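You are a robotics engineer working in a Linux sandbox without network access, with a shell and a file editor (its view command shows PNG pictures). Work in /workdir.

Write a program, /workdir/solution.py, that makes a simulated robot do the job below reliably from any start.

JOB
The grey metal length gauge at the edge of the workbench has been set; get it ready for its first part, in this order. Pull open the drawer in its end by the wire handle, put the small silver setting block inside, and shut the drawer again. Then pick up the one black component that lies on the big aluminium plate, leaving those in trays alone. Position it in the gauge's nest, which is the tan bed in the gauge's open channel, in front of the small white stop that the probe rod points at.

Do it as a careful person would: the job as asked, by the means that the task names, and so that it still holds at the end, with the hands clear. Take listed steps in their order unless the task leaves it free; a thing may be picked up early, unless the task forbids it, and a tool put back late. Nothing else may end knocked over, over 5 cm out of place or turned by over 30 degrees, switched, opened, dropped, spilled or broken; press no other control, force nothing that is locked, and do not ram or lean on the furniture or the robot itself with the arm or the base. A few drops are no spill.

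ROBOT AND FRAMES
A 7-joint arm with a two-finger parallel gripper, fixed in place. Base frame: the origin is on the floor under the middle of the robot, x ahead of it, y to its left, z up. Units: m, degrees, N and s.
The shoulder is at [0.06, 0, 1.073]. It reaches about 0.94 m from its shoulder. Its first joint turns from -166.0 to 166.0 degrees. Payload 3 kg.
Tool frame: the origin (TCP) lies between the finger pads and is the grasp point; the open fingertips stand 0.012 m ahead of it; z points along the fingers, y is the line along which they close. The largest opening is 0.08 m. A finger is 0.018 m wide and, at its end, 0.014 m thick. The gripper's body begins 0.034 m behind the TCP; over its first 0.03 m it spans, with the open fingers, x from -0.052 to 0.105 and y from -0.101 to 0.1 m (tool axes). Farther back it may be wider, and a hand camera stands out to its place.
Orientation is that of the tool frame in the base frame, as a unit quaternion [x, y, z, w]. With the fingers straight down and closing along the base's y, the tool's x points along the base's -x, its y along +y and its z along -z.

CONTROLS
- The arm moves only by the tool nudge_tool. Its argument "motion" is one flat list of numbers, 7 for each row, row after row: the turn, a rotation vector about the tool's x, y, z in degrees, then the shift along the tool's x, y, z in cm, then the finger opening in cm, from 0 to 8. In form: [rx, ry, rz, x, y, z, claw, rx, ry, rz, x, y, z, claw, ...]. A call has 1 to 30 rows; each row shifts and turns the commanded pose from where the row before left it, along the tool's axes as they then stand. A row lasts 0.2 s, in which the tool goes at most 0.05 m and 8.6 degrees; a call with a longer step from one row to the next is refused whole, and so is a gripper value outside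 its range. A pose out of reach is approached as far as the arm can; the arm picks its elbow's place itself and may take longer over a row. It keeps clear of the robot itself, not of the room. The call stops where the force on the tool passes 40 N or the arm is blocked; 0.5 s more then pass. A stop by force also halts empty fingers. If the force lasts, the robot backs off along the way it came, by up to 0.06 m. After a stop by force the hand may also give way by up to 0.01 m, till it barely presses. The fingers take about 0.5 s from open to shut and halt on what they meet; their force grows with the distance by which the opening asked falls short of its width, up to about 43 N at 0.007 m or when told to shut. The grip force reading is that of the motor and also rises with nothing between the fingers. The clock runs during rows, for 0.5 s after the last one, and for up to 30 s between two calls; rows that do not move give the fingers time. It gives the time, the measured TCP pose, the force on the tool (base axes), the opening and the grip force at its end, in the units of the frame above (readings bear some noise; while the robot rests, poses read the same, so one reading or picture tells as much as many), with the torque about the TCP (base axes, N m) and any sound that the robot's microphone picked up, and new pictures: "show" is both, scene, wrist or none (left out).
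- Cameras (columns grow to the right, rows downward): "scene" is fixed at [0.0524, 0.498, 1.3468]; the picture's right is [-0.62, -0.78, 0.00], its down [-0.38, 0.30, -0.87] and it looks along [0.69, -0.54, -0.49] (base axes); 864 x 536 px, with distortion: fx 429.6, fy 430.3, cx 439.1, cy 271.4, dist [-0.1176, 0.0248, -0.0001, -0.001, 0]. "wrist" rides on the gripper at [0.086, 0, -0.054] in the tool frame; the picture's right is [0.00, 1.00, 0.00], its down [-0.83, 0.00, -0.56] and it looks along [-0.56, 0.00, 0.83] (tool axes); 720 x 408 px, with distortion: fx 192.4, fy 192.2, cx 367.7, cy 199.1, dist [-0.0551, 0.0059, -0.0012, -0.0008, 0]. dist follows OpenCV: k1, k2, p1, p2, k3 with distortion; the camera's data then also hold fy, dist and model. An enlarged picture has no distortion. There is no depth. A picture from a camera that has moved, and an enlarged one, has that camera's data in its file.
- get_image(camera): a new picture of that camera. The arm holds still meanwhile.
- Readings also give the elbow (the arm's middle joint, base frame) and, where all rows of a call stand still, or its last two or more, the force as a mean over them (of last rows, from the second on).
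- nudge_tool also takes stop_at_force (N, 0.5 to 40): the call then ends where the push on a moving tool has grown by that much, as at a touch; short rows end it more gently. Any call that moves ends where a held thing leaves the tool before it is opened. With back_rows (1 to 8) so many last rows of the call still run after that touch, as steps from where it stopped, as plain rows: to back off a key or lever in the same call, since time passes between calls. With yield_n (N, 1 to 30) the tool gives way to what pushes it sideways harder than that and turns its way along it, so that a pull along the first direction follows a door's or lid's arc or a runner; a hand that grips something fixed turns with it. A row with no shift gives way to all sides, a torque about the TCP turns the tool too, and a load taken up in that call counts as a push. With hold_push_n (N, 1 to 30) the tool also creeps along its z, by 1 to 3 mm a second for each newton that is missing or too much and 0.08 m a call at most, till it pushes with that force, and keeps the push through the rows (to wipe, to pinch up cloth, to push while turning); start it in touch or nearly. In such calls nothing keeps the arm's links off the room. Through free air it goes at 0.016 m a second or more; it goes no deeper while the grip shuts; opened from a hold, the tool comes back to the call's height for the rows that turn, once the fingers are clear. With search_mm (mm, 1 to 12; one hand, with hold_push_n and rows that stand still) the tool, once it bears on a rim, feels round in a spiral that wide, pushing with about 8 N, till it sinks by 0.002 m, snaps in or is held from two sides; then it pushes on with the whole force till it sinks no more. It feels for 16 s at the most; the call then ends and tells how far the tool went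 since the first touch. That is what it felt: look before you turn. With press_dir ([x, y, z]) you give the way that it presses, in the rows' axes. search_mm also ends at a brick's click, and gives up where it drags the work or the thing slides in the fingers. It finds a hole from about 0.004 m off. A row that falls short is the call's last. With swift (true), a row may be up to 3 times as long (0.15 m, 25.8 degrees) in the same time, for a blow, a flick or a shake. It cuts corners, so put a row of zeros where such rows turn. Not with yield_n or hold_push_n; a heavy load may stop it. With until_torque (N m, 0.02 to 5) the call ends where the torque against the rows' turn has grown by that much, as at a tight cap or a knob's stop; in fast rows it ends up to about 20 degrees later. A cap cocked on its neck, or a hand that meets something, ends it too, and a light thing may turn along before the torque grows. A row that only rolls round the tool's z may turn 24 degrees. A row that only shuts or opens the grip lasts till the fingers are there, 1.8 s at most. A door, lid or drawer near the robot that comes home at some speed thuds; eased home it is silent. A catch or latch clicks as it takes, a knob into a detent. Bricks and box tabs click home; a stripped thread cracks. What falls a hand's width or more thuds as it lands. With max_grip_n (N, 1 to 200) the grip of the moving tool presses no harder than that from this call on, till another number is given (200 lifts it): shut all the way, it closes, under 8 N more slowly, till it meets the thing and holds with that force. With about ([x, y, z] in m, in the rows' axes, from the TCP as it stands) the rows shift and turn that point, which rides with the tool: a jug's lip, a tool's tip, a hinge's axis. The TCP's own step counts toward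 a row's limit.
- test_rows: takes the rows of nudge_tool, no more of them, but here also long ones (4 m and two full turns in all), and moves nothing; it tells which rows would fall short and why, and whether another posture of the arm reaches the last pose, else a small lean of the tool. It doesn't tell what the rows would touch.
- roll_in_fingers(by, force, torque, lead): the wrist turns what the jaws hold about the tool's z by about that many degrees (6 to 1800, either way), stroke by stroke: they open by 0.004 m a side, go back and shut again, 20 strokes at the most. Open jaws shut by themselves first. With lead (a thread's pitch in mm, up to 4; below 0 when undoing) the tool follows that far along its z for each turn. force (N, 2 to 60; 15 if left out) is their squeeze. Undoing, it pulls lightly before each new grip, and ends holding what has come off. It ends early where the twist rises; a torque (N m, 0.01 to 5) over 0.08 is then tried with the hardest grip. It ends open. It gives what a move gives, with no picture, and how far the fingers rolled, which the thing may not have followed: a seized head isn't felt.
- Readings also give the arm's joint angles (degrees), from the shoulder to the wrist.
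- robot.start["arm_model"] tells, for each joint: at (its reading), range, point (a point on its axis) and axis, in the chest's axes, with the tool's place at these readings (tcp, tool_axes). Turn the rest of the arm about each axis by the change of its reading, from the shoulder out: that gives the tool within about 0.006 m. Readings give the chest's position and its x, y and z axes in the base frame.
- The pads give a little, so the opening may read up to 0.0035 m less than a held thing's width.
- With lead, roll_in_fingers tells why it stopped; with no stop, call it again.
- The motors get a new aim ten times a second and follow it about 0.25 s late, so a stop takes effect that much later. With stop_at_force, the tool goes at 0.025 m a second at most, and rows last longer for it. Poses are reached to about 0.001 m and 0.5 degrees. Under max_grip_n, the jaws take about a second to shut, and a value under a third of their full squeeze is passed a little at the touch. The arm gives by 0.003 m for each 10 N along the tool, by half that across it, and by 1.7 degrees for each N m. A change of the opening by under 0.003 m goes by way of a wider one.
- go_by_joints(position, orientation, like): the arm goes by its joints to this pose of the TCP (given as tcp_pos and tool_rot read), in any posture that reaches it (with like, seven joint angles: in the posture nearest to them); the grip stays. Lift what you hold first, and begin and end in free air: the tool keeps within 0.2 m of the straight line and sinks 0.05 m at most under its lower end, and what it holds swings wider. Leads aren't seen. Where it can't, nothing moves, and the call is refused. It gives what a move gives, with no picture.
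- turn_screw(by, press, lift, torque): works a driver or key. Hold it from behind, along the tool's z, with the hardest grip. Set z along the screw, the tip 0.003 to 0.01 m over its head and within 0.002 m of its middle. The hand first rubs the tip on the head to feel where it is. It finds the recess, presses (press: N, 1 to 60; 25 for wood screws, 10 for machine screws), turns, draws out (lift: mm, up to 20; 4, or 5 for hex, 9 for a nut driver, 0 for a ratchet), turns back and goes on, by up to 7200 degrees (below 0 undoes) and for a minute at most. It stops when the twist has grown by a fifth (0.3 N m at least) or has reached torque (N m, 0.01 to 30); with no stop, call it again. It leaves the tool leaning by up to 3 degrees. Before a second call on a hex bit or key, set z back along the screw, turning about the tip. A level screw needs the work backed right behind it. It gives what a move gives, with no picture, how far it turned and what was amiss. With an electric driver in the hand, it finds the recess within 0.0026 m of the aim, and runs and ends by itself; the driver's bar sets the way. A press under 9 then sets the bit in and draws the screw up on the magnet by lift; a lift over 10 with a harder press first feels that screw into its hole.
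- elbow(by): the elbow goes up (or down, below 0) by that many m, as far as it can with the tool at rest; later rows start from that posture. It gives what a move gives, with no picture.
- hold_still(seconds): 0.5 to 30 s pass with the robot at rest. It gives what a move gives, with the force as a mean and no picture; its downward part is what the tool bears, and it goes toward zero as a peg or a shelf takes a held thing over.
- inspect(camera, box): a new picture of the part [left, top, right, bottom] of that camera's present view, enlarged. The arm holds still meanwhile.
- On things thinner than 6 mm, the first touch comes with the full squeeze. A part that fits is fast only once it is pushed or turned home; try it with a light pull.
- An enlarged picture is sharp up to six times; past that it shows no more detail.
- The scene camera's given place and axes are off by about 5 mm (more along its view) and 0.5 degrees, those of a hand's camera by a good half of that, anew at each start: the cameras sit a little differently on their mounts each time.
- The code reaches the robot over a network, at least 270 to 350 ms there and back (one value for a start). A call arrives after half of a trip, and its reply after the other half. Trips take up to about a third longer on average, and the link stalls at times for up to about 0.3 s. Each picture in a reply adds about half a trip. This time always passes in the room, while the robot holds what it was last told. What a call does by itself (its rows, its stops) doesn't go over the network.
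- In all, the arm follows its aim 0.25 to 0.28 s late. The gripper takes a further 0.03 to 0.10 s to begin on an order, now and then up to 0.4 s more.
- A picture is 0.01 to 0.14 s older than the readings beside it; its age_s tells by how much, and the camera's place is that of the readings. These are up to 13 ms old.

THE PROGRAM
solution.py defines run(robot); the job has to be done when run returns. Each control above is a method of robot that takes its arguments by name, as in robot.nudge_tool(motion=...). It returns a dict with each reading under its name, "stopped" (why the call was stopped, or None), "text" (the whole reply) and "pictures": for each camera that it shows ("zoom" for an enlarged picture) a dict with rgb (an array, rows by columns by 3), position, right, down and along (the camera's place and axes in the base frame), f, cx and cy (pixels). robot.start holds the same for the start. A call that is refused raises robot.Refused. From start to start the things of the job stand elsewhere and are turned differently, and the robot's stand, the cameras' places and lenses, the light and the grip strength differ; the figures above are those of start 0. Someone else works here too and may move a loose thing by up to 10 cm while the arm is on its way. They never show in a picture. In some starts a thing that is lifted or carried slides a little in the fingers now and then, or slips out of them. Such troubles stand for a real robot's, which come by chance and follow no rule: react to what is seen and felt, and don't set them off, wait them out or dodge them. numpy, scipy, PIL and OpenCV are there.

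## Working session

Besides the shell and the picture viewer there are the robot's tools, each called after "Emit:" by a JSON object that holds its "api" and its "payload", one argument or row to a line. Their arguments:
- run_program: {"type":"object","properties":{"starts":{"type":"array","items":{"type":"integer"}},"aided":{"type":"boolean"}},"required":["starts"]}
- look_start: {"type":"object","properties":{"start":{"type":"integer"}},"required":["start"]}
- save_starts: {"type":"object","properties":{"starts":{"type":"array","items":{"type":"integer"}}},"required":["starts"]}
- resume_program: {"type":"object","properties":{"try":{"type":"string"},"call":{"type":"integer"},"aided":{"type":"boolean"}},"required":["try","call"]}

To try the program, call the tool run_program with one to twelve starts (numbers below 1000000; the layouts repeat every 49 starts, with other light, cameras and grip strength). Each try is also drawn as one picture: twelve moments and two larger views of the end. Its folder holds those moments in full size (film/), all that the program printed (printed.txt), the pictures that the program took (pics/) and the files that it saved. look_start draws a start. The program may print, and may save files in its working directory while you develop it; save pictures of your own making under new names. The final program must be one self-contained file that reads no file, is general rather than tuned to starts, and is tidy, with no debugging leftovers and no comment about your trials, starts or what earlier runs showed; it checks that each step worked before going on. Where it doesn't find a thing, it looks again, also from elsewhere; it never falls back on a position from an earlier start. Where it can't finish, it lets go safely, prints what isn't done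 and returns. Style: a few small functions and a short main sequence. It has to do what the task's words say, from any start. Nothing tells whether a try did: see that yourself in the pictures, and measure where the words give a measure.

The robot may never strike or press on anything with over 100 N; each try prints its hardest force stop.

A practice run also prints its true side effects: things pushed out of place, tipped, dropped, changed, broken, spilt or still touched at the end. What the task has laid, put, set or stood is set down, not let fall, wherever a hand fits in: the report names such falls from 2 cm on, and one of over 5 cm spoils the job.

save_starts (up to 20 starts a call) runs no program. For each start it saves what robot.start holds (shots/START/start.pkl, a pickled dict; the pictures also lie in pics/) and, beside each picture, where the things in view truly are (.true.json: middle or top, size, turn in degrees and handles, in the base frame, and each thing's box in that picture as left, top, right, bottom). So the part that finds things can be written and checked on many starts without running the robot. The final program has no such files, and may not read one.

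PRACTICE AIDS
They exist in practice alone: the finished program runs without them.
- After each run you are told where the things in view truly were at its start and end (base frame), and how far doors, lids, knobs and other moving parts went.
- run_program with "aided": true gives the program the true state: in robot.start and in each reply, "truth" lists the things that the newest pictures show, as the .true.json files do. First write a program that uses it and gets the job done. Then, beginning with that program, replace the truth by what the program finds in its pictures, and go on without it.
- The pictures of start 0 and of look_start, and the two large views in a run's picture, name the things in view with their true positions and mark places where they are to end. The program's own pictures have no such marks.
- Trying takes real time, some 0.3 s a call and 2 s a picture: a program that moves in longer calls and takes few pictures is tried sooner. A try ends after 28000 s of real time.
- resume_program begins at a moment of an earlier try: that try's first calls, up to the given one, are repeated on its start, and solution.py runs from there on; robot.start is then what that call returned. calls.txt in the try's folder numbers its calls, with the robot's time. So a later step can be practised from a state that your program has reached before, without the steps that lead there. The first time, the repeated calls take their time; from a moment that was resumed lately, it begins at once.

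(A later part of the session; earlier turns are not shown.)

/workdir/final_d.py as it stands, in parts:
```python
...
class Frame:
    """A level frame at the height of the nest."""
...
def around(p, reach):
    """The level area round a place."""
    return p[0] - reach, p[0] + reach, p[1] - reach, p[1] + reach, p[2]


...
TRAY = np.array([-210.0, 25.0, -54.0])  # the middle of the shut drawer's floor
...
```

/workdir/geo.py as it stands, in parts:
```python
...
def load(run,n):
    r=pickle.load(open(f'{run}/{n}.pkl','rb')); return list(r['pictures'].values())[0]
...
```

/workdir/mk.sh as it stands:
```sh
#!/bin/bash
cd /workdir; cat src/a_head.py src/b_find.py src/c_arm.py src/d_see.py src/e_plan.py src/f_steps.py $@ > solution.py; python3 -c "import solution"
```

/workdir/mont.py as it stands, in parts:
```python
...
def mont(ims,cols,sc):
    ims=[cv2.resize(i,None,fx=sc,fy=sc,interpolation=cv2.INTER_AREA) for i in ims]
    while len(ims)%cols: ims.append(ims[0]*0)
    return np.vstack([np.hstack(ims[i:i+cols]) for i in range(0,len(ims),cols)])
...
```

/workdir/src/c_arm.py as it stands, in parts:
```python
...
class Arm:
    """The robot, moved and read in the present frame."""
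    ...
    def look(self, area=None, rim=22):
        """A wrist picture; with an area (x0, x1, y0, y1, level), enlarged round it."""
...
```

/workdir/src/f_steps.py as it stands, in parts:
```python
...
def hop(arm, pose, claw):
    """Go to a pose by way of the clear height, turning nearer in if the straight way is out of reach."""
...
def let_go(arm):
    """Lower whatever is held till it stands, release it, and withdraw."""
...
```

```bash
cd /workdir && cat solution.py | sed -n 400,760p
```

```text
Move = namedtuple('Move', 'pose claw way')


def clearance(points, boxes):
    """How far the nearest of the points keeps from the boxes."""
    p = points[:, None]
    return np.max([boxes[:, 0] - p[..., 0], p[..., 0] - boxes[:, 1], boxes[:, 2] - p[..., 1],
                   p[..., 1] - boxes[:, 3], p[..., 2] - boxes[:, 4]], 0).min()


def fits(arm, pose, claw, level):
    """Whether the arm reaches a pose at ease, and the hand over that level touches nothing else."""
    R, shoulder = tool(pose), arm.shoulder()
    last_joint = np.radians(np.arange(-200, 111, 5))
    wrists = pose[:3] - R.apply(np.c_[-WRIST_ASIDE * np.cos(last_joint), WRIST_ASIDE * np.sin(last_joint),
                                      np.full(len(last_joint), WRIST_BACK)])
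    spans = np.linalg.norm(wrists - shoulder, axis=1)
    nearest, span = spans.argmin(), spans.min()
    if span > UPPER_ARM + FOREARM - 3 or nearest in (0, len(spans) - 1):
        return False
    line = (wrists[nearest] - shoulder) / span
    sag = np.arccos((span ** 2 + FOREARM ** 2 - UPPER_ARM ** 2) / (2 * span * FOREARM))
    above = UP - line * line[2]
    forearm = np.cos(sag) * line - np.sin(sag) * above / np.linalg.norm(above)
    if forearm @ R.apply(UP) > np.cos(np.radians(15)):
        return False
    fingers = [(x, s * (claw / 2 + y), z) for s in (1, -1) for x in (-9, 0, 9)
               for y, z in ((0, 12), (7, 12), (14, 12), (15, -6), (21, -15), (26, -24))]
    body = np.r_[pose[:3] + R.apply(BODY), wrists[nearest] + grid(-30, 30, -30, 30, -55, 30).reshape(-1, 3)]
    return min(clearance(body, OBSTACLES),
               clearance(pose[:3] + R.apply(fingers), OBSTACLES[OBSTACLES[:, 4] > level + 1])) > 2.5


def way_fits(arm, poses, claw, level):
    poses = [arm.unwound(pose) for pose in poses]
    between = (pose for a, b in zip(poses, poses[1:]) for pose in np.linspace(a, b, 9)[1:-1])
    return all(fits(arm, pose, claw, level) for pose in chain(poses, between))


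def hold_pose(spot, grasp):
    """The pose in which the fingertips stand on the ground on both sides of a thing."""
    heading = spot.yaw + 90 * grasp.quarter + grasp.twist
    lean, roll = np.radians([grasp.pitch, grasp.roll])
    ahead = 9 * np.clip(grasp.pitch / 35, -1, 1) * np.cos(lean) - 12 * np.sin(lean) - grasp.shift * np.sign(lean)
    height = 12 * np.cos(lean) + 9 * abs(np.sin(lean)) + 25 * abs(np.sin(roll))
    place = spot.foot + turn('z', heading).apply([ahead, -11 * np.sin(roll), height])
    return np.r_[place, heading, grasp.pitch, grasp.roll]


def opening(thing, grasp):
    return (thing.length if grasp.quarter % 2 else thing.width) + grasp.spare + abs(grasp.twist) * .3


def way_in(pose):
    """From a clear height by way of the place for a close look down to a pose."""
    return [raised(backed(pose, 55), CLEAR), backed(pose, 55), moved(pose, 12 * UP), pose]


def grasps(arm, thing, spot, quarters=range(4), twists=(0,), lean=0):
    """The ways to grip a thing that fit, the plainest first."""
    def cost(grasp):
        swing = abs(arm.unwound(hold_pose(spot, grasp))[3] - arm.bearing(spot.foot))
        return np.abs(grasp[1:]) @ [4, 1, 4, 3, -8] + 6 * (grasp.quarter % 2) + swing / 20

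    ways = product(quarters, twists, range(-lean, lean + 1, 5), (0, -4, 4), (0, 6), (12, 7))
    for grasp in sorted((Grasp(*way) for way in ways), key=cost):
        if way_fits(arm, way_in(hold_pose(spot, grasp))[::-1], opening(thing, grasp), spot.foot[2]):
            yield grasp


def plan_block(arm, spot, tray):
    """Take the block, carry it low over the cover, and lower it into the tray as soon as it is past the edge."""
    for grasp in grasps(arm, BLOCK, spot):
        pose = hold_pose(spot, grasp)
        lifted = moved(pose, 12 * UP)
        before, past = (np.r_[x, tray[1], lifted[2], 0, 0, 0] for x in (COVER[0] + 22, COVER[0] - 30))
        return Move(pose, opening(BLOCK, grasp), [lifted, lifted, before, past, np.r_[tray + 42 * UP, 0, 0, 0]])
    raise NotDone('the hand cannot get at the setting block')


def carry_way(arm, pose, goal, level):
    """The lowest way that fits from a pose over the plate's corner and down to a goal on a level; or None."""
    if way_fits(arm, way_in(goal), 32, level):
        for z in max(pose[2], goal[2] - level + PLATE[4]) + np.array([10, 20, 40, 70]):
            way = [raised(pose, z), np.r_[CORNER[:2], z, goal[3], pose[4], 0], raised(goal, z)]
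            if way_fits(arm, way, 26, -np.inf):
                return [*np.repeat(way, 2, 0), moved(goal, 10 * UP)]


def plan_component(arm, spot):
    """Carry the component lengthwise into the nest if one grasp does for both places; else onto the plate's
    corner, turned so that the next grasp will.  Where there is no room to grip it, slide it."""
    if spot.foot[2] == CHANNEL[4]:
        return plan_slide(arm, spot, -spot.foot, -np.clip(askew(spot), -25, 25))
    direct = ((grasp, grasp._replace(pitch=grasp.pitch - ease, roll=roll), Spot(RAILS, yaw, 1))
              for grasp in grasps(arm, COMPONENT, spot, quarters=(0, 2), lean=25)
              for ease in (0, 5, -5, 10, -10) for roll in (0, 3, -3, 5, -5) for yaw in (0, 180))
    staged = ((grasp, grasp._replace(twist=0, roll=0), Spot(CORNER, yaw + flip, 1))
              for grasp in grasps(arm, COMPONENT, spot, twists=(0, -8, 8, -16, 16, -24, 24), lean=50)
              for yaw in (0, -20, 20, -40, 40, -60, 60, -80, 80) for flip in (0, 180))
    for grasp, release, goal in chain(direct, staged):
        pose = hold_pose(spot, grasp)
        way = carry_way(arm, pose, hold_pose(goal, release), goal.foot[2])
        if way:
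            return Move(pose, opening(COMPONENT, grasp), way)
    inward = np.array([10, -160, PLATE[4]]) - spot.foot
    return plan_slide(arm, spot, 45 * inward / np.linalg.norm(inward), 0)


def askew(spot):
    """By how much a thing's length is turned against the channel."""
    return (spot.yaw + 90) % 180 - 90


def plan_slide(arm, spot, shift, spin):
    """Set the shut fingertips on top of the component, and shift and spin it where it lies."""
    top = Spot(spot.foot + COMPONENT.height * UP, arm.bearing(spot.foot), 1)
    goal = Spot(top.foot + shift, top.yaw + spin, 1)
    rolls, twists = (0, 4, -4, 8, -8), sorted(range(-90, 91, 5), key=abs)
    landings = chain(product(rolls, (0, 6)), product(rolls, (9, 11)))  # its near edge is the last resort
    for (roll, short), lean, twist, side in product(landings, range(0, 54, 3), twists, (1, -1)):
        pose, end = (hold_pose(place, Grasp(1 - side, twist, side * lean, roll, short, 0)) for place in (top, goal))
        if way_fits(arm, way_in(pose)[::-1], 0, top.foot[2]) and way_fits(arm, [pose, end], 0, top.foot[2]):
            return Move(pose, 0, [end])
    raise NotDone('the hand cannot get at the component')


# ---- The steps ----

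HANDLE = np.array([-303.7, 25, -12, -65, -26.8, 46])  # gripped from aslant, so that a finger fits behind the wire
PUSH = moved(HANDLE, [25.7, 0, 18.7])  # the wide-open hand's lower finger lies against the wire
PULL = 130  # how far the drawer is opened


def over_cover(heading):
    return np.array([-180, 25, CLEAR, heading, 0, 0])


def over_post(arm, goal):
    """A way out from behind the scene camera's post: swing clear of it, and pass over its top with the arm
    upright, so that the elbow stays close in."""
    here = arm.pose()
    start = arm.bearing(here)
    away = np.sign(start - arm.bearing(goal))
    stations = [*((swing, 560, here[2], 0) for swing in (18, 36, 54)), (54, 560, 600, 20),
                *((swing, 440, 930, 80) for swing in range(54, -91, -36)), (-90, 500, 600, 20), (-90, 450, 350, 0)]
    for swing, radius, z, pitch in stations:
        heading = start + away * swing
        x, y, _ = arm.shoulder() + turn('z', heading).apply([radius, 0, 0])
        yield np.array([x, y, z, heading, pitch, 0])


def set_out(arm, goal):
    """Go to a pose from wherever the hand hangs: straight if the robot's own body allows, else by a detour."""
    detour = list(over_post(arm, goal))
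    if not arm.can_go(goal) and arm.can_go(*detour, goal):
        arm.travel(*detour)
    arm.go(goal)


def find_gauge(arm):
    """Spot the gauge, confirm it from above, then survey it and the camera's mount from three sides."""
    score, frame = max((spot_gauge(pic) for pic in arm.robot.start['pictures'].values()), key=lambda s: s[0])
    for bearing in (0, 0, 45, 90, 0, -45, -90, 0):
        if score > .5:
            arm.frame = frame
            set_out(arm, raised(over_cover(-45), 230))
        else:
            arm.frame = Frame(yaw=bearing)
            set_out(arm, np.array([450, 0, 350, 0, 0, 0]))
        above = score > .5
        score, frame = spot_gauge(arm.look().pic)
        if above and score > .68:
            arm.frame, pics = frame, []
            arm.reply = arm.robot.elbow(by=.2)
            for heading in (90, 0, -90):
                arm.travel(over_cover(heading))
                pics.append(arm.look(COVER).pic)
            arm.frame, arm.mount, agreeing = survey(pics, frame)
            if agreeing >= 10:
                return
    raise NotDone('the gauge was not found')


def hop(arm, pose, claw):
    """Go to a pose by way of the clear height, turning nearer in if the straight way is out of reach."""
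    arm.rise()
    here, there = arm.pose(), raised(pose, CLEAR)
    if not way_fits(arm, [here, there], claw, 0):
        arm.travel(arm.drawn_in(here), arm.drawn_in(there))
    arm.travel(*([there, pose] if pose[2] < CLEAR else [pose]), claw=claw)


def open_drawer(arm):
    """Grip the wire handle and pull; returns how far the drawer came out."""
    off, aside, out = np.array([-10.3, 0, 12.3]), np.array([35, 0, 35]), 0
    hop(arm, moved(HANDLE, off + aside), claw=13)
    for miss in (0, 0, 1.5, -1.5, 3, -3):
        grip = moved(HANDLE, [miss - out, 0, 0])
        arm.travel(moved(grip, off))
        arm.touch(grip, 6)
        if arm.pose()[2] - grip[2] < 4:
            arm.fingers(0, force=18)
            if arm.width() > 4:
                held = arm.pose()
                arm.go(moved(held, [out - PULL, 0, 0]), step=12, yield_n=4)
                out += held[0] - arm.pose()[0]
            arm.fingers(13)
        arm.go(moved(arm.pose(), off))
        if out > PULL - 20:
            break
    arm.travel(moved(arm.pose(), aside), raised(HANDLE, CLEAR))
    if out <= PULL - 20:
        raise NotDone(f'the drawer came out by {out:.0f} mm only')
    return out


def shut_drawer(arm, out):
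    """Ease the drawer home with one finger on its handle, till a firmer push takes it no farther."""
    hop(arm, moved(PUSH, [0, 0, 45]), claw=70)
    arm.travel(*(moved(PUSH, [x - out, 0, z]) for x, z in ((10, 42), (-15, 16), (-15, 0))))
    arm.go(moved(PUSH, [-20, 0, 0]), step=10, stop_at_force=15)
    for force in (6, 10, 12, 12):
        before = arm.pose()[0]
        home = arm.touch(moved(PUSH, [12, 0, 0]), force) and PUSH[0] - 4 < arm.pose()[0] < before + 1.5
        if home:
            break
    arm.go(moved(arm.pose(), [-15, 0, 0]))
    if not home:
        raise NotDone('the drawer did not go home')


def search(arm, thing, lookouts):
    """Look over one area after another till the thing is seen."""
    for area, pose in lookouts:
        hop(arm, np.array(pose, float), claw=80)
        spot = locate(arm.look(area), thing, area)
        if spot:
            return spot
    raise NotDone(f'the {thing.name} was not found')


def come_down(arm, move):
    """Lower the fingertips till they touch; tells whether that was at the height planned."""
    _, near, above, pose = way_in(move.pose)
    if np.abs(arm.unwound(near) - arm.pose()).max() > 12:
        hop(arm, near, move.claw)
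    arm.travel(above, claw=move.claw)
    arm.touch(moved(pose, -5 * UP))
    return arm.pose()[2] - pose[2] < (4.5 if move.claw else 8)


def carry(arm, thing, move):
    """Grip the thing and take it along the way while it stays in the fingers; tells whether it was gripped."""
    arm.go(moved(arm.pose(), thing.gap * UP))
    arm.fingers(0, force=25)
    gripped = arm.width() > 14
    if gripped:
        arm.go(*move.way)
    return gripped


def slide(arm, move):
    """Press lightly on the thing under the fingertips and draw it along."""
    down = tool(move.pose).inv().apply(-UP).tolist()
    return arm.go(raised(move.way[0], arm.pose()[2]), step=3, hold_push_n=5, press_dir=down)


def let_go(arm):
    """Lower whatever is held till it stands, release it, and withdraw."""
    if arm.claw == 0 and arm.width() > 2:
        arm.touch(moved(arm.pose(), -90 * UP))
        arm.fingers(max(arm.width(), 24) + 6)
    if arm.pose()[2] < 80:
        for pose in way_in(arm.pose())[2:0:-1]:
            arm.go(pose)
    arm.rise()


def relocate(arm, thing, spot, plan):
    """Look closely at the thing, plan anew by that look, and move it; tells whether the hand got hold."""
    move = plan(spot)
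    hop(arm, way_in(move.pose)[1], move.claw)
    area = around(spot.foot, 12)
    spot = locate(arm.look(area), thing, area)
    move = spot and plan(spot)
    held = move and come_down(arm, move) and (carry(arm, thing, move) if move.claw else slide(arm, move))
    let_go(arm)
    return held


def tray_filled(arm, tray):
    """Whether something lies on the tray's plain floor, any way up."""
    floor = (tray[0] - 42, COVER[0] + 10, tray[1] - 53, tray[1] + 53, tray[2])
    hop(arm, np.array([tray[0] + 40, tray[1], 100, 0, 0, 0]), claw=80)
    view = arm.look(floor)
    flat = flatten(view, view.tones(2.5)[0], grid(*floor, 1))
    return cv2.morphologyEx(flat, cv2.MORPH_BLACKHAT, np.ones((15, 15))).max() > .2


def stow_block(arm, out):
    """Put the block into the open drawer, and see that it is there."""
    tray = TRAY - [out, 0, 0]
    for _ in range(6):
        spot = search(arm, BLOCK, [(COVER, over_cover(heading)) for heading in (0, 60, -60)])
        if relocate(arm, BLOCK, spot, lambda spot: plan_block(arm, spot, tray)) and tray_filled(arm, tray):
            return
    raise NotDone('the setting block did not get into the drawer')


def nest_component(arm):
    """Move the component, looking after each move, till it is seen to lie in the nest."""
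    over_nest = np.array([-20, 0, 90, 0, 15, 0])
    hop(arm, over_nest, claw=80)
    arm.frame = Frame(*arm.frame.to_base([0, bed_middle(arm.look(CHANNEL)), 0])[:2], arm.frame.yaw)
    nest = [(CHANNEL, over_nest)]
    plate = [(PLATE, [-20, -110, CLEAR, -50, 20, 0]), (PLATE, [10, -210, CLEAR, -30, 25, 0])]
    spot = search(arm, COMPONENT, plate * 2)
    for _ in range(12):
        relocate(arm, COMPONENT, spot, lambda spot: plan_component(arm, spot))
        spot = search(arm, COMPONENT, (nest + plate if arm.pose()[1] > -55 else plate + nest) * 2)
        if abs(spot.foot[0]) < 6 and abs(spot.foot[1]) + .22 * abs(askew(spot)) < 1.9:  # flat between the rails
            return
    raise NotDone('the component did not come to lie in the nest')


def run(robot):
    arm = Arm(robot)
    left = ['open the drawer', 'put the block in', 'shut the drawer', 'put the component in the nest']
    try:
        find_gauge(arm)
        out = open_drawer(arm)
        left.pop(0)
        stow_block(arm, out)
        left.pop(0)
        shut_drawer(arm, out)
        left.pop(0)
        nest_component(arm)
    except (NotDone, robot.Refused) as trouble:
        print(f'Not done: {"; ".join(left)}. Reason: {trouble}.')
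    let_go(arm)
```

```bash
cd /workdir && ls runs | tail -30 && ls runs/062_start7001 runs/062_start7001/pics && cat runs/062_start7001/calls.txt | cut -c1-140 | head -90; cat mont.py; cat src/x_rep.py; cat src/x_edge.py; cat src/dbg.py
```

```text
058_start28
059_start10269
059_start10416
059_start10661
059_start11348
059_start11414
059_start6055
060_start10269
060_start10509
060_start10895
060_start6055
061_start10269
061_start10509
061_start10895
061_start6055
062_start7001
062_start7005
062_start7010
062_start7014
062_start7019
062_start7023
062_start7028
062_start7032
062_start7035
062_start7040
062_start7044
062_start7047
063_start7019
064_start7019
065_start7019
runs/062_start7001:
calls.txt
film
film.png
pics
printed.txt
solution.py

runs/062_start7001/pics:
000_scene.json
000_scene.png
000_wrist.json
000_wrist.png
003_wrist.json
003_wrist.png
007_zoom.json
007_zoom.png
010_zoom.json
010_zoom.png
012_zoom.json
012_zoom.png
028_zoom.json
028_zoom.png
031_zoom.json
031_zoom.png
049_zoom.json
049_zoom.png
069_zoom.json
069_zoom.png
072_zoom.json
072_zoom.png
076_zoom.json
076_zoom.png
092_zoom.json
092_zoom.png
1 0.9 s test_rows
2 3.6 s nudge_tool
3 4.0 s get_image
4 5.7 s elbow
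5 10.0 s nudge_tool
6 10.4 s inspect
7 14.0 s nudge_tool
8 14.3 s inspect
9 17.9 s nudge_tool
10 18.2 s inspect
11 22.7 s nudge_tool
12 24.4 s nudge_tool
13 25.7 s nudge_tool
14 29.8 s nudge_tool
15 31.5 s nudge_tool
16 34.6 s nudge_tool
17 36.3 s nudge_tool
18 37.4 s nudge_tool
19 38.7 s nudge_tool
20 40.5 s nudge_tool
21 45.1 s nudge_tool
22 45.4 s inspect
23 48.5 s nudge_tool
24 49.9 s nudge_tool
25 50.3 s inspect
26 52.2 s nudge_tool
27 56.2 s nudge_tool
28 57.3 s nudge_tool
29 59.2 s nudge_tool
30 62.5 s nudge_tool
31 68.7 s nudge_tool
32 70.2 s nudge_tool
33 71.3 s nudge_tool
34 72.7 s nudge_tool
35 74.5 s nudge_tool
36 75.8 s nudge_tool
37 77.1 s nudge_tool
38 77.5 s inspect
39 79.1 s nudge_tool
40 83.5 s nudge_tool
41 85.3 s nudge_tool
42 87.1 s nudge_tool
43 88.4 s nudge_tool
44 89.5 s nudge_tool
45 95.4 s nudge_tool
46 100.8 s nudge_tool
47 103.2 s nudge_tool
48 104.3 s nudge_tool
49 106.2 s nudge_tool
50 111.1 s nudge_tool
51 112.5 s nudge_tool
52 113.0 s inspect
53 114.9 s nudge_tool
54 117.2 s nudge_tool
55 117.6 s inspect
56 121.7 s nudge_tool
57 123.0 s nudge_tool
58 123.3 s inspect
59 126.3 s nudge_tool
60 130.7 s nudge_tool
61 131.7 s nudge_tool
62 133.7 s nudge_tool
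63 138.5 s nudge_tool
64 141.7 s nudge_tool
65 143.4 s nudge_tool
66 144.5 s nudge_tool
67 145.8 s nudge_tool
68 147.3 s nudge_tool
69 148.6 s nudge_tool
70 150.1 s nudge_tool
71 150.5 s inspect
72 152.9 s nudge_tool
import pickle,cv2,numpy as np,sys
def mont(ims,cols,sc):
    ims=[cv2.resize(i,None,fx=sc,fy=sc,interpolation=cv2.INTER_AREA) for i in ims]
    while len(ims)%cols: ims.append(ims[0]*0)
    return np.vstack([np.hstack(ims[i:i+cols]) for i in range(0,len(ims),cols)])
if __name__=='__main__':
  for cam in('scene','wrist'):
    for k,(a,b) in enumerate([(0,16),(16,32),(32,49)]):
        ims=[]
        for s in range(a,b):
            im=pickle.load(open(f'shots/{s}/start.pkl','rb'))['pictures'][cam]['rgb'][...,::-1].copy()
            cv2.putText(im,str(s),(10,40),0,1.3,(0,255,255),3); ims.append(im)
        cv2.imwrite(f'v/m_{cam}{k}.png',mont(ims,4,0.55 if cam=='scene' else .66))

def _run(robot):
    arm = Arm(robot); arm.frame = Frame(315, -746, -45); arm.claw = 0
    let_go(arm)
    tray = TRAY - [129, 0, 0]
    for heading in (0, 90, 180, -90):
        hop(arm, np.r_[tray[:2], 45, heading, 0, 0], claw=80)
        arm.look(around(tray, 40))

def _run(robot):
    arm = Arm(robot); find_gauge(arm)
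    plate = [(PLATE, [-20, -110, CLEAR, -50, 20, 0]), (PLATE, [10, -210, CLEAR, -30, 25, 0])]
    try:
        spot = search(arm, COMPONENT, plate * 2)
        def plan(spot):
            inward = np.array([10, -160, PLATE[4]]) - spot.foot
            m = plan_edge(arm, spot, 45 * inward / np.linalg.norm(inward), 0); log('  EDGE', spot.foot, m.pose.round(1)); return m
        relocate(arm, COMPONENT, spot, plan)
        spot = search(arm, COMPONENT, plate * 2); log('  EDGE END', spot.foot)
        nest_component(arm)
    except NotDone as e:
        print(e)
    let_go(arm)

def plan_edge(arm, spot, shift, spin):
    """Set the shut fingertips on top of the component, and shift and spin it where it lies."""
    top = Spot(spot.foot + COMPONENT.height * UP, arm.bearing(spot.foot), 1)
    goal = Spot(top.foot + shift, top.yaw + spin, 1)
    rolls, twists = (0, 4, -4, 8, -8), sorted(range(-90, 91, 5), key=abs)
    landings = product(rolls, (11,))  # its near edge is the last resort
    for (roll, short), lean, twist, side in product(landings, range(53, 20, -3), twists, (1, -1)):
        pose, end = (hold_pose(place, Grasp(1 - side, twist, side * lean, roll, short, 0)) for place in (top, goal))
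        if way_fits(arm, way_in(pose)[::-1], 0, top.foot[2]) and way_fits(arm, [pose, end], 0, top.foot[2]):
            return Move(pose, 0, [end])
    raise NotDone('the hand cannot get at the component')

import pickle, traceback
_run = run
class Spy:
    def __init__(s, robot):
        s._r = robot; s.start = robot.start; s.Refused = robot.Refused; s.n = 0; s.k = 0; s.arm = None; s.T = {}; s.comps = []
        s.note(robot.start)
    def note(s, r):
        t = r.get('truth')
        if t:
            for x in (t if isinstance(t, list) else t['things']):
                if x['name'] not in ('finished component', 'setting block', 'gauge nest', 'gauge drawer'): continue
                if x['name'] == 'finished component':
                    s.comps.append(x); continue
                s.T[x['name']] = x
            if 'gauge nest' in s.T and 'gauge drawer' in s.T:
                ax = s.T['gauge drawer']['axis']; F = Frame(*np.array(s.T['gauge nest']['top'][:2]) * 1000, np.degrees(np.arctan2(-ax[1], -ax[0])))
                for x in s.comps:
                    c = F.from_base(1000 * np.array(x['centre']))
                    if c[2] > 25 or (c[1] > -60 and c[0] > -290) or (c[2] > 10 and c[0] > -45): s.T[x['name']] = x
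                s.comps = []
    def __getattr__(s, name):
        f = getattr(s._r, name)
        def call(**kw):
            r = f(**kw); s.n += 1; s.note(r); a = s.arm
            if r.get('pictures'):
                s.k += 1
                pic = list(r['pictures'].values())[0]
                d = dict(pic={k: v for k, v in pic.items() if k != 'rgb'}, png=cv2.imencode('.png', pic['rgb'])[1], truth=dict(s.T), frame=(*a.frame.origin[:2], a.frame.yaw), mount=a.mount, reply={k: v for k, v in a.reply.items() if k not in ('pictures', 'truth')}, stack=[x.name for x in traceback.extract_stack()[-5:-1]])
                pickle.dump(d, open(f'p{s.k:02d}.pkl', 'wb'))
                log(f'  [{s.n}] pic {s.k}', d['stack'][-2])
            elif 'tcp_pos' in r and VERBOSE:
                p = a.frame.from_base(1000 * np.array(r['tcp_pos'])); e = (a.frame.R.inv() * Rot.from_quat(r['tool_rot']) * turn('y', 180)).as_euler('ZYX', degrees=True) * [1, -1, 1]
                log(f'  [{s.n}] {name[:5]} t{r["t"]:.0f}', p.round(1), e.round(1), 'F', np.round(r['contact_force'], 1), f'w{r["gripper_width"]*1000:.1f}/{r["finger_force"]:.0f}', np.round(r['joint angles']).astype(int), r['stopped'] or '', r.get('sound', ''))
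            return r
        return call
VERBOSE = True
def log(*a):
    with open('log.txt', 'a') as f: print(*a, file=f)
_init = Arm.__init__
def _init2(self, robot):
    _init(self, robot); robot.arm = self
Arm.__init__ = _init2
def run(robot):
    np.set_printoptions(suppress=True, linewidth=200)
    globals()["_run"](Spy(robot))
_locate = locate
def locate(view, thing, area):
    s = _locate(view, thing, area)
    log('  locate', thing.name, np.round(area), s and (s.foot.round(1), int(s.yaw), round(float(s.score), 2)))
    return s
_pc = plan_component
def plan_component(arm, spot):
    r = _pc(arm, spot); log('  plan', arm.unwound(r.pose)[3:].round(), round(r.claw), '->', np.round(r.way[-1]), 'z', round(r.way[0][2])); return r
_bo = best_outline
def best_outline(view, light, thing, area, step, yaws):
    s = _bo(view, light, thing, area, step, yaws)
    if step == 1: log(f'  coarse {s.score:.2f}', s.foot)
    return s
_go = Arm.go
def _go2(self, *a, **k):
    r = _go(self, *a, **k); pose = a[-1]
    if r: log('     miss', (self.pose() - self.unwound(np.array(pose, float)))[:3].round(1))
    return r
Arm.go = _go2
_me = cv2.morphologyEx
def _me2(a, op, k):
    r = _me(a, op, k)
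    if op == cv2.MORPH_BLACKHAT and k.shape == (15, 15): log(f'  TRAY {r.max():.2f}')
    return r
cv2.morphologyEx = _me2
_bm = bed_middle
def bed_middle(view):
    r = _bm(view); log(f'  BED {r:.2f}'); return r
```

```bash
cd /workdir && cat > v_tray.py <<'EOF'
import sys,glob,cv2,os,numpy as np
from mont import mont
ims=[]
for d in sorted(sum([glob.glob(f'runs/{r}_start*') for r in sys.argv[1:]],[])):
    z=sorted(glob.glob(d+'/pics/*_zoom.png'))
    for k in (5,-1):
        im=cv2.imread(z[k]); im=cv2.resize(im,(480,272)); cv2.putText(im,d.split('start')[1]+' '+os.path.basename(z[k])[:3],(5,22),0,.7,(0,255,255),2); ims.append(im)
cv2.imwrite('v/a.png',mont(ims,4,1))
EOF
python3 v_tray.py 062
```

```text
(no output)
```

View /workdir/v/a.png

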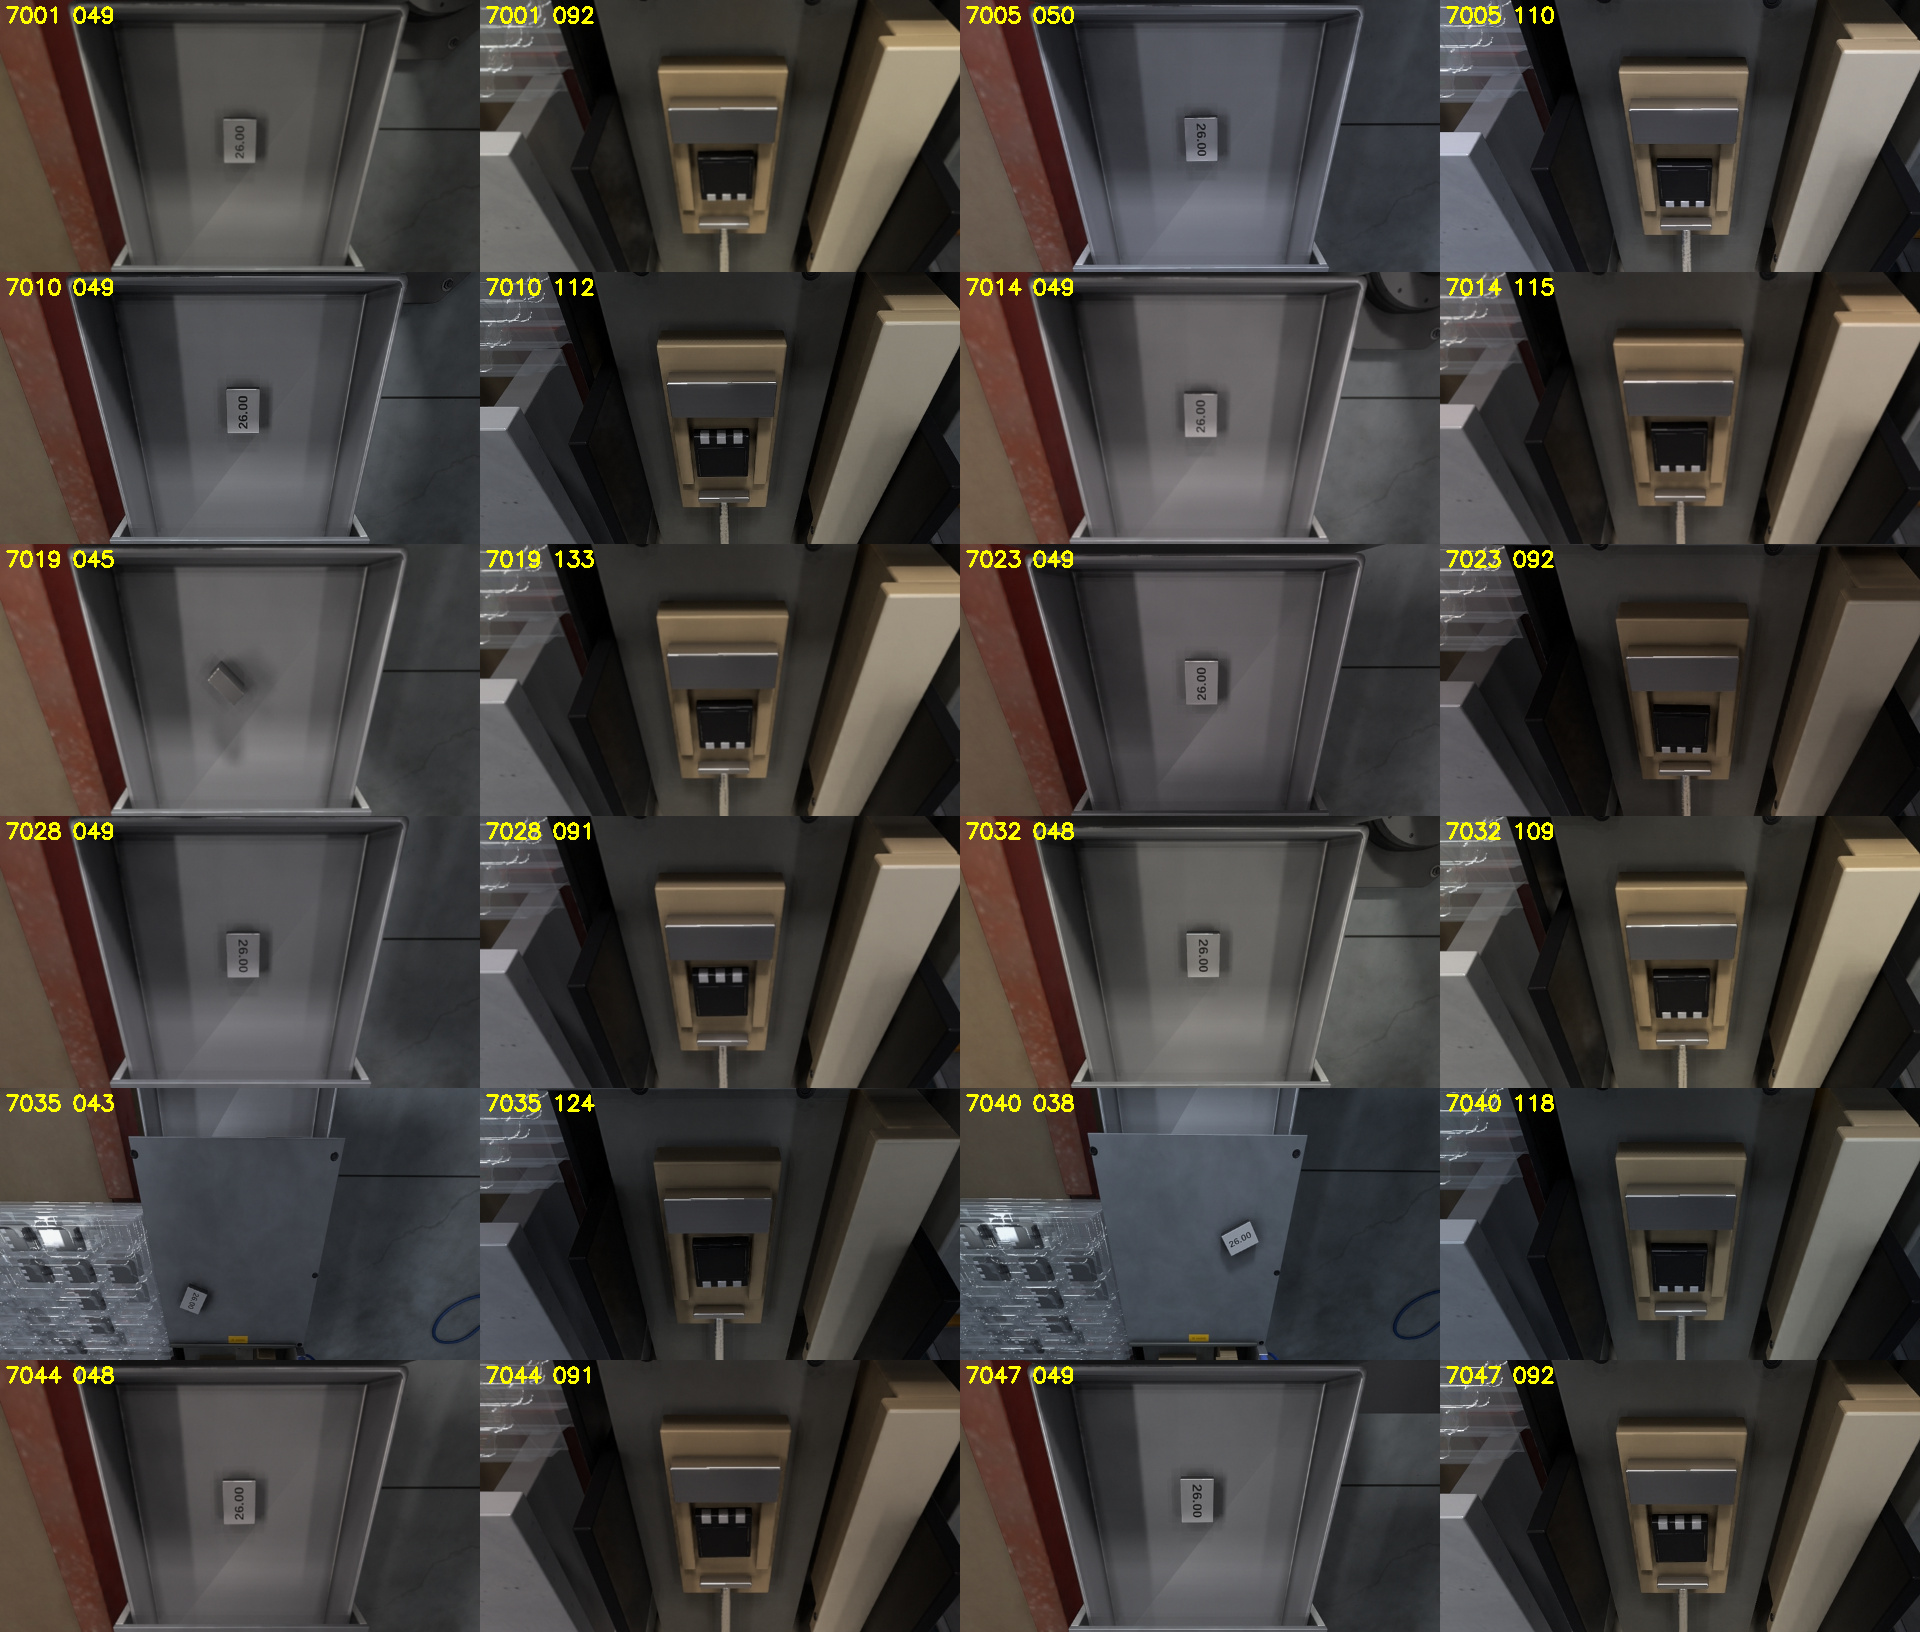

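```bash
cd /workdir && cat > v_all.py <<'EOF'
import sys,glob,cv2,os,numpy as np
from mont import mont
ims=[]
for d in sys.argv[1:]:
    z=sorted(glob.glob('runs/'+d+'/pics/*_zoom.png'))[3:]
    for f in z:
        im=cv2.imread(f); im=cv2.resize(im,(360,204)); cv2.putText(im,d.split('start')[1]+' '+os.path.basename(f)[:3],(5,22),0,.7,(0,255,255),2); ims.append(im)
cv2.imwrite('v/a.png',mont(ims,5,1))
EOF
python3 v_all.py 062_start7035 062_start7040
```

```text
(no output)
```

View /workdir/v/a.png

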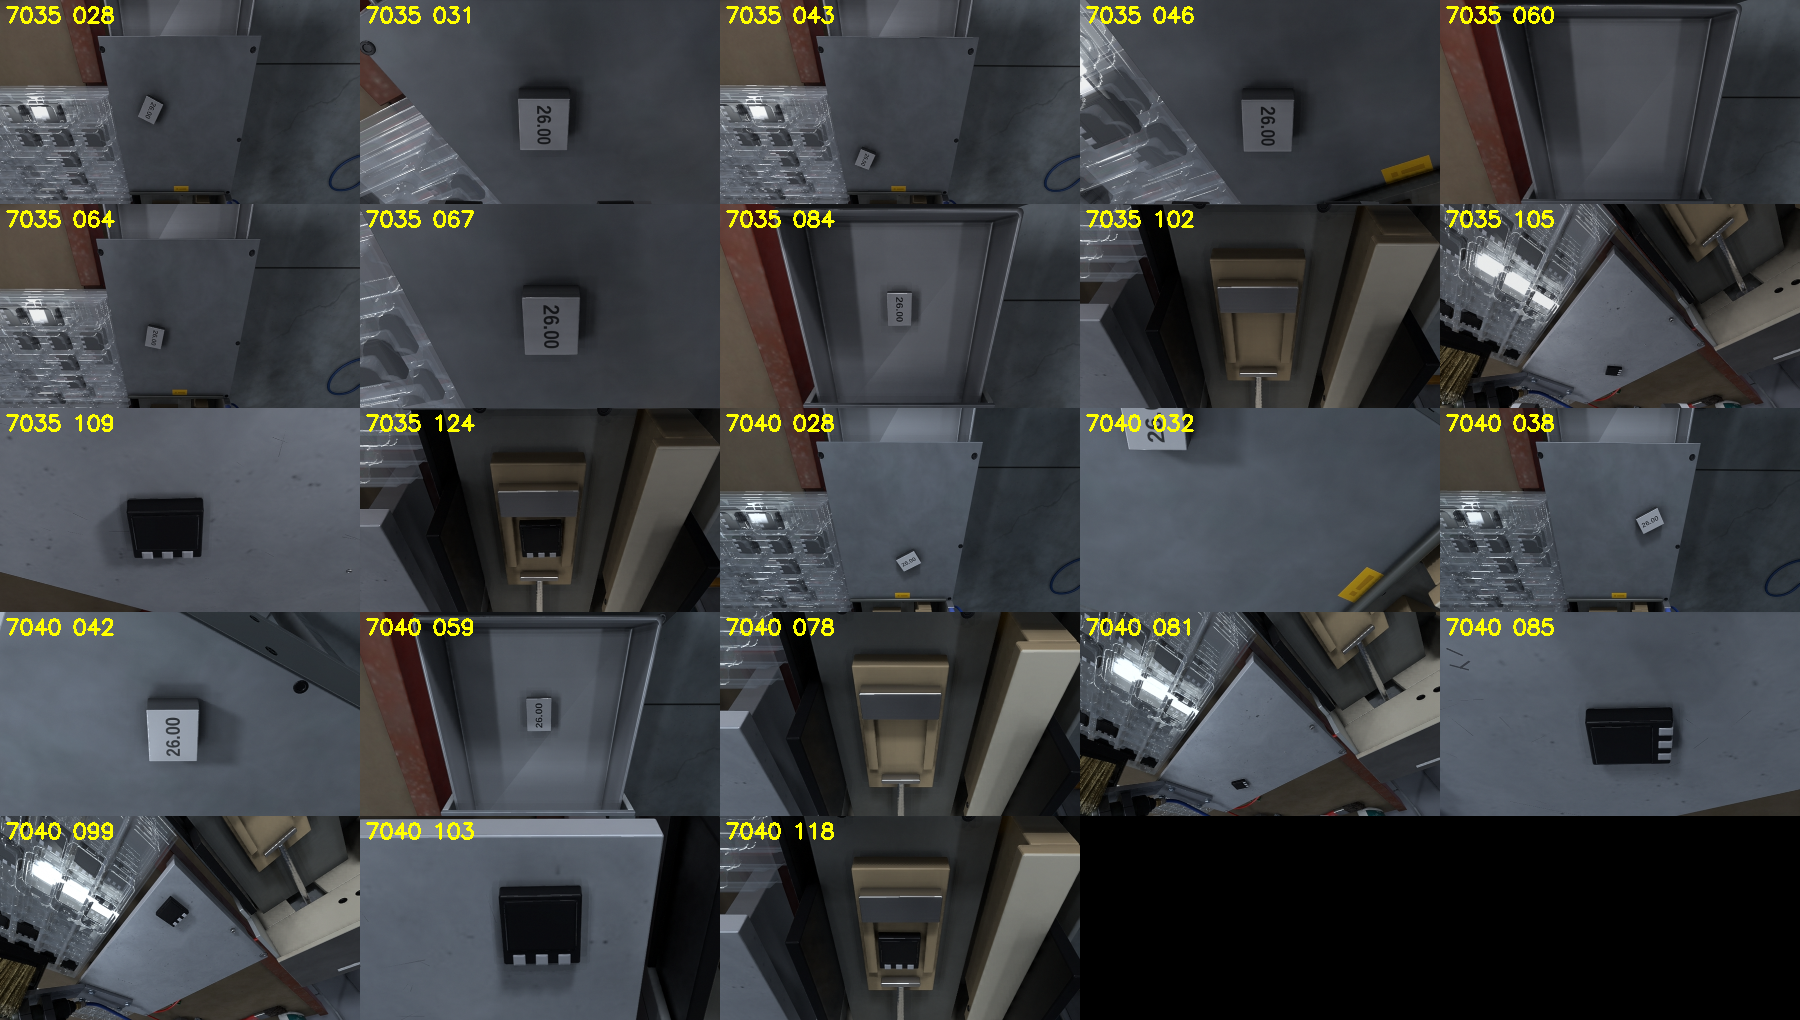

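```bash
cd /workdir && python3 - <<'EOF'
import pickle
s=pickle.load(open('shots/0/start.pkl','rb'))
print(s.keys()); print(s['arm_model']['point'][1], s['chest position'])
EOF
cat > src/x_rep.py <<'EOF'

def resumed(robot):
    print(list(robot.start))
    r = robot._r.get_image(camera='wrist')
    print(list(r))
    robot.start.setdefault('pictures', {})['wrist'] = r['pictures']['wrist']
    robot.start.setdefault('arm_model', {'point': [None, [0.06, 0, 0]]})

def _run(robot):
    resumed(robot)
    arm = Arm(robot); arm.frame = Frame(315, -746, -45); arm.claw = 0
    let_go(arm)
    tray = TRAY - [129, 0, 0]
    for heading in (0, 45, 90, 135, 180, -135, -90, -45):
        hop(arm, np.r_[tray[:2], 30, heading, 0, 0], claw=80)
        arm.look(around(tray, 40))
EOF
./mk.sh src/dbg.py src/x_rep.py
```

```text
dict_keys(['stopped', 'text', 't', 'tcp_pos', 'tool_rot', 'contact_force', 'torque', 'gripper_width', 'finger_force', 'joint angles', 'elbow', 'chest position', 'chest axes', 'pictures', 'arm_model'])
[0.06, 0.0, 0.0] [0.0001, 0.0001, 1.073]
```

Emit:
{"api": "resume_program", "payload": {
  "try": "062_start7019",
  "call": 30
}}

```text
start 7019: the program ran to its end; ended at 130 s after 40 calls; force stops 0; side effects: setting block tipped; setting block was let fall 4 cm into its place; picture: runs/066_start7019/film.png
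truly, at the start (base frame, m): gauge drawer middle [0.193, -0.59, 0.79], slid to 0.0 (shut 0.0, open 0.15); setting block middle [0.258, -0.565, 0.837], turned -32.0 degrees; finished component middle [0.323, -0.877, 0.868], turned 89.0 degrees; gauge nest top [0.315, -0.746, 0.832], turned -45.0 degrees; nip button middle [-0.212, -0.519, 0.837], slid to -0.0 (shut 0.0, open 0.004); bench power switch middle [-0.249, -0.482, 0.84], turned to 90.0 degrees (shut 0.0, open 90.0); gauge button middle [-0.177, -0.554, 0.837], slid to -0.0 (shut 0.0, open 0.004); reset button middle [-0.142, -0.589, 0.837], slid to -0.0 (shut 0.0, open 0.004); parts scale middle [-0.389, -0.389, 0.789], turned -45.0 degrees; ink pad middle [-0.308, -0.598, 0.788], turned -45.0 degrees; parts scale tare button middle [-0.411, -0.489, 0.799], slid to -0.0 (shut 0.0, open 0.002); raw component middle [-0.189, -0.702, 0.787], turned -42.0 degrees; finished component middle [0.081, -0.7, 0.824], turned -46.0 degrees
truly, at the end (base frame, m): gauge drawer middle [0.102, -0.5, 0.79], slid to 0.1283 (shut 0.0, open 0.15); setting block middle [0.085, -0.494, 0.792], turned -90.0 degrees; gauge drawer tray top [0.093, -0.49, 0.778], turned -45.0 degrees; finished component middle [0.323, -0.877, 0.868], turned 89.0 degrees; gauge nest top [0.315, -0.746, 0.832], turned -45.0 degrees; finished component middle [0.134, -0.693, 0.824], turned -45.0 degrees; finished component middle [0.081, -0.7, 0.824], turned -46.0 degrees; finished component middle [0.134, -0.693, 0.807], turned -45.0 degrees; finished component middle [0.104, -0.724, 0.824], turned -44.0 degrees; finished component middle [0.157, -0.716, 0.807], turned -44.0 degrees; finished component middle [0.05, -0.731, 0.824], turned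 -44.0 degrees; reset button middle [-0.142, -0.589, 0.837], slid to -0.0 (shut 0.0, open 0.004); steel rod middle [0.273, -0.676, 0.836], turned -45.0 degrees; finished component middle [0.127, -0.747, 0.824], turned -46.0 degrees; finished component middle [0.073, -0.754, 0.824], turned -47.0 degrees; gauge button middle [-0.177, -0.554, 0.837], slid to -0.0 (shut 0.0, open 0.004)
truly, parts that move: gauge drawer slides from 0 (shut) to 150 (open) mm: 0 at the start, 0 to 128.3 on the way, 128.3 at the end; nip button slides from 0 (shut) to 4 (open) mm: -0 at the start, -0 to -0 on the way, -0 at the end; bench power switch turns from 0 (shut) to 90 (open) degrees: 90 at the start, 90 to 90 on the way, 90 at the end; gauge button slides from 0 (shut) to 4 (open) mm: -0 at the start, -0 to -0 on the way, -0 at the end; reset button slides from 0 (shut) to 4 (open) mm: -0 at the start, -0 to -0 on the way, -0 at the end; parts scale tare button slides from 0 (shut) to 2 (open) mm: -0 at the start, -0 to -0 on the way, -0 at the end
['stopped', 'text', 't', 'tcp_pos', 'tool_rot', 'contact_force', 'torque', 'gripper_width', 'finger_force', 'joint angles', 'elbow', "joints allow a turn about the tool's z of", 'chest position', 'chest axes', 'stopped in row 9', 'pictures', 'arm_model']
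['stopped', 'text', 'taken', 'pictures']
```

```bash
cd /workdir && cp final_d.py solution.py && python3 - <<'EOF'
import glob,cv2,os
from mont import mont
z=sorted(glob.glob('runs/066_start7019/pics/*_zoom.png'))
print(z)
ims=[]
for f in z:
    im=cv2.imread(f); im=cv2.resize(im,(720,408)); cv2.putText(im,os.path.basename(f)[:3],(5,22),0,.7,(0,255,255),2); ims.append(im)
cv2.imwrite('v/a.png',mont(ims[-8:],3,.9))
EOF
cat runs/066_start7019/log.txt | head -40
```

```text
['runs/066_start7019/pics/049_zoom.png', 'runs/066_start7019/pics/054_zoom.png', 'runs/066_start7019/pics/059_zoom.png', 'runs/066_start7019/pics/064_zoom.png', 'runs/066_start7019/pics/071_zoom.png', 'runs/066_start7019/pics/080_zoom.png', 'runs/066_start7019/pics/085_zoom.png', 'runs/066_start7019/pics/090_zoom.png']
  [1] nudge t65 [-340.1   24.6   -1. ] [0.1 0.4 0.2] F [ 0.6  0.9 -0.4] w0.0/16 [-105   17   17  139  -11   24  -34]  
     miss [-0.5  0.4 -0.4]
  [2] nudge t66 [-340.    25.2   42.6] [0.1 0.4 0.2] F [-0.7 -0.4  0. ] w0.0/16 [-106   10   19  140   -6   30  -37]  
     miss [0.1 1.  0.2]
  [3] nudge t68 [-340.2   25.7  164.1] [0.2 0.5 0.1] F [-0.6 -0.3  0.2] w0.0/16 [-104   -5   18  136    2   48  -43]  
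     miss [-0.2  0.5 -0.9]
  [4] nudge t70 [-339.8   24.9  164.6] [ 0.1  0.  -0.1] F [0.6 0.  0.3] w80.0/0 [-104   -5   18  136    2   49  -43]  
     miss [-0.8 -0.1 -0.4]
  [5] nudge t71 [-338.8   26.2   29.6] [ 0.2 -0.1 -0. ] F [ 0.5 -0.1  0.2] w80.0/0 [-106   12   19  140   -8   29  -35]  
     miss [ 0.2  1.2 -0.4]
  [6] pic 1 _run
  [7] nudge t74 [-339.3   26.   165.4] [ 0.1 -0.   0. ] F [ 1.   0.3 -0.5] w80.0/0 [-105   -5   19  136    2   49  -43]  
     miss [-0.4 -0.1  0.4]
  [8] nudge t76 [-339.3   24.7  165.4] [45.5 -0.1  0. ] F [-0.6  0.5  0.6] w80.0/0 [-101   -5   15  135    2   49  -88]  
     miss [-0.3 -0.3  0.4]
  [9] nudge t78 [-338.4   25.8   29.7] [44.5 -0.1  0.1] F [0.  0.1 0.3] w80.0/0 [-104   12   18  139   -8   29  -80]  
     miss [ 0.6  0.8 -0.3]
  [10] pic 2 _run
  [11] nudge t80 [-339.1   25.5  166. ] [44.5 -0.   0. ] F [ 0.2 -0.3 -0.2] w80.0/0 [-103   -5   17  136    2   49  -87]  
     miss [-0.7 -0.3  1. ]
  [12] nudge t82 [-339.1   25.1  164.8] [90.2 -0.1  0. ] F [ 0.3 -0.4 -0.5] w80.0/0 [ -99   -4   13  136    1   49 -132]  
     miss [-0.1  0.1 -0.2]
  [13] nudge t84 [-340.1   25.6   30.5] [89.9  0.5 -0.1] F [ 0.1  0.2 -0.3] w80.0/0 [-104   12   17  140   -6   29 -127]  
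     miss [-1.1  0.6  0.5]
  [14] pic 3 _run
  [15] nudge t86 [-340.3   27.4  165.6] [89.9  0.3 -0.2] F [-0.3  0.  -0.3] w80.0/0 [-102   -5   16  136    2   49 -133]  
     miss [-0.1  1.8  0.6]
  [16] nudge t88 [-338.9   24.8  165.3] [135.    0.2   0.3] F [ 0.4  0.  -0.1] w80.0/0 [ -98   -4   12  135    1   49 -177]  
     miss [ 0.1 -0.2  0.3]
  [17] nudge t90 [-339.    26.6   30.6] [134.8  -0.1  -0.1] F [-0.3 -0.5  0.5] w80.0/0 [-103   12   16  140   -6   29 -171]  
     miss [0.  1.6 0.6]
  [18] pic 4 _run
  [19] nudge t92 [-338.9   26.1  164.8] [134.8  -0.2  -0.2] F [-1.2 -0.2 -0.1] w80.0/0 [-102   -5   16  136    2   49 -177]  
     miss [ 0.1 -0.5 -0.2]
  [20] nudge t93 [-338.8   26.2  165. ] [134.8  -0.1  -0.2] F [ 0.2 -0.1 -0.9] w80.0/0 [-102   -5   16  136    2   49 -177]  
     miss [0.1 0.1 0.2]
  [21] nudge t98 [-339.1   24.6  164.9] [180.   -0.1  -0. ] F [0.3 0.2 1. ] w80.0/0 [   3  -46  -81  132  -51   68 -185]  
     miss [-0.1 -0.4 -0.1]
  [22] nudge t99 [-339.1   24.6  164.9] [-179.9   -0.1   -0. ] F [-0.5 -1.   0.7] w80.0/0 [   3  -46  -81  132  -51   68 -185]  
     miss [-0.1 -0.4 -0.1]
```

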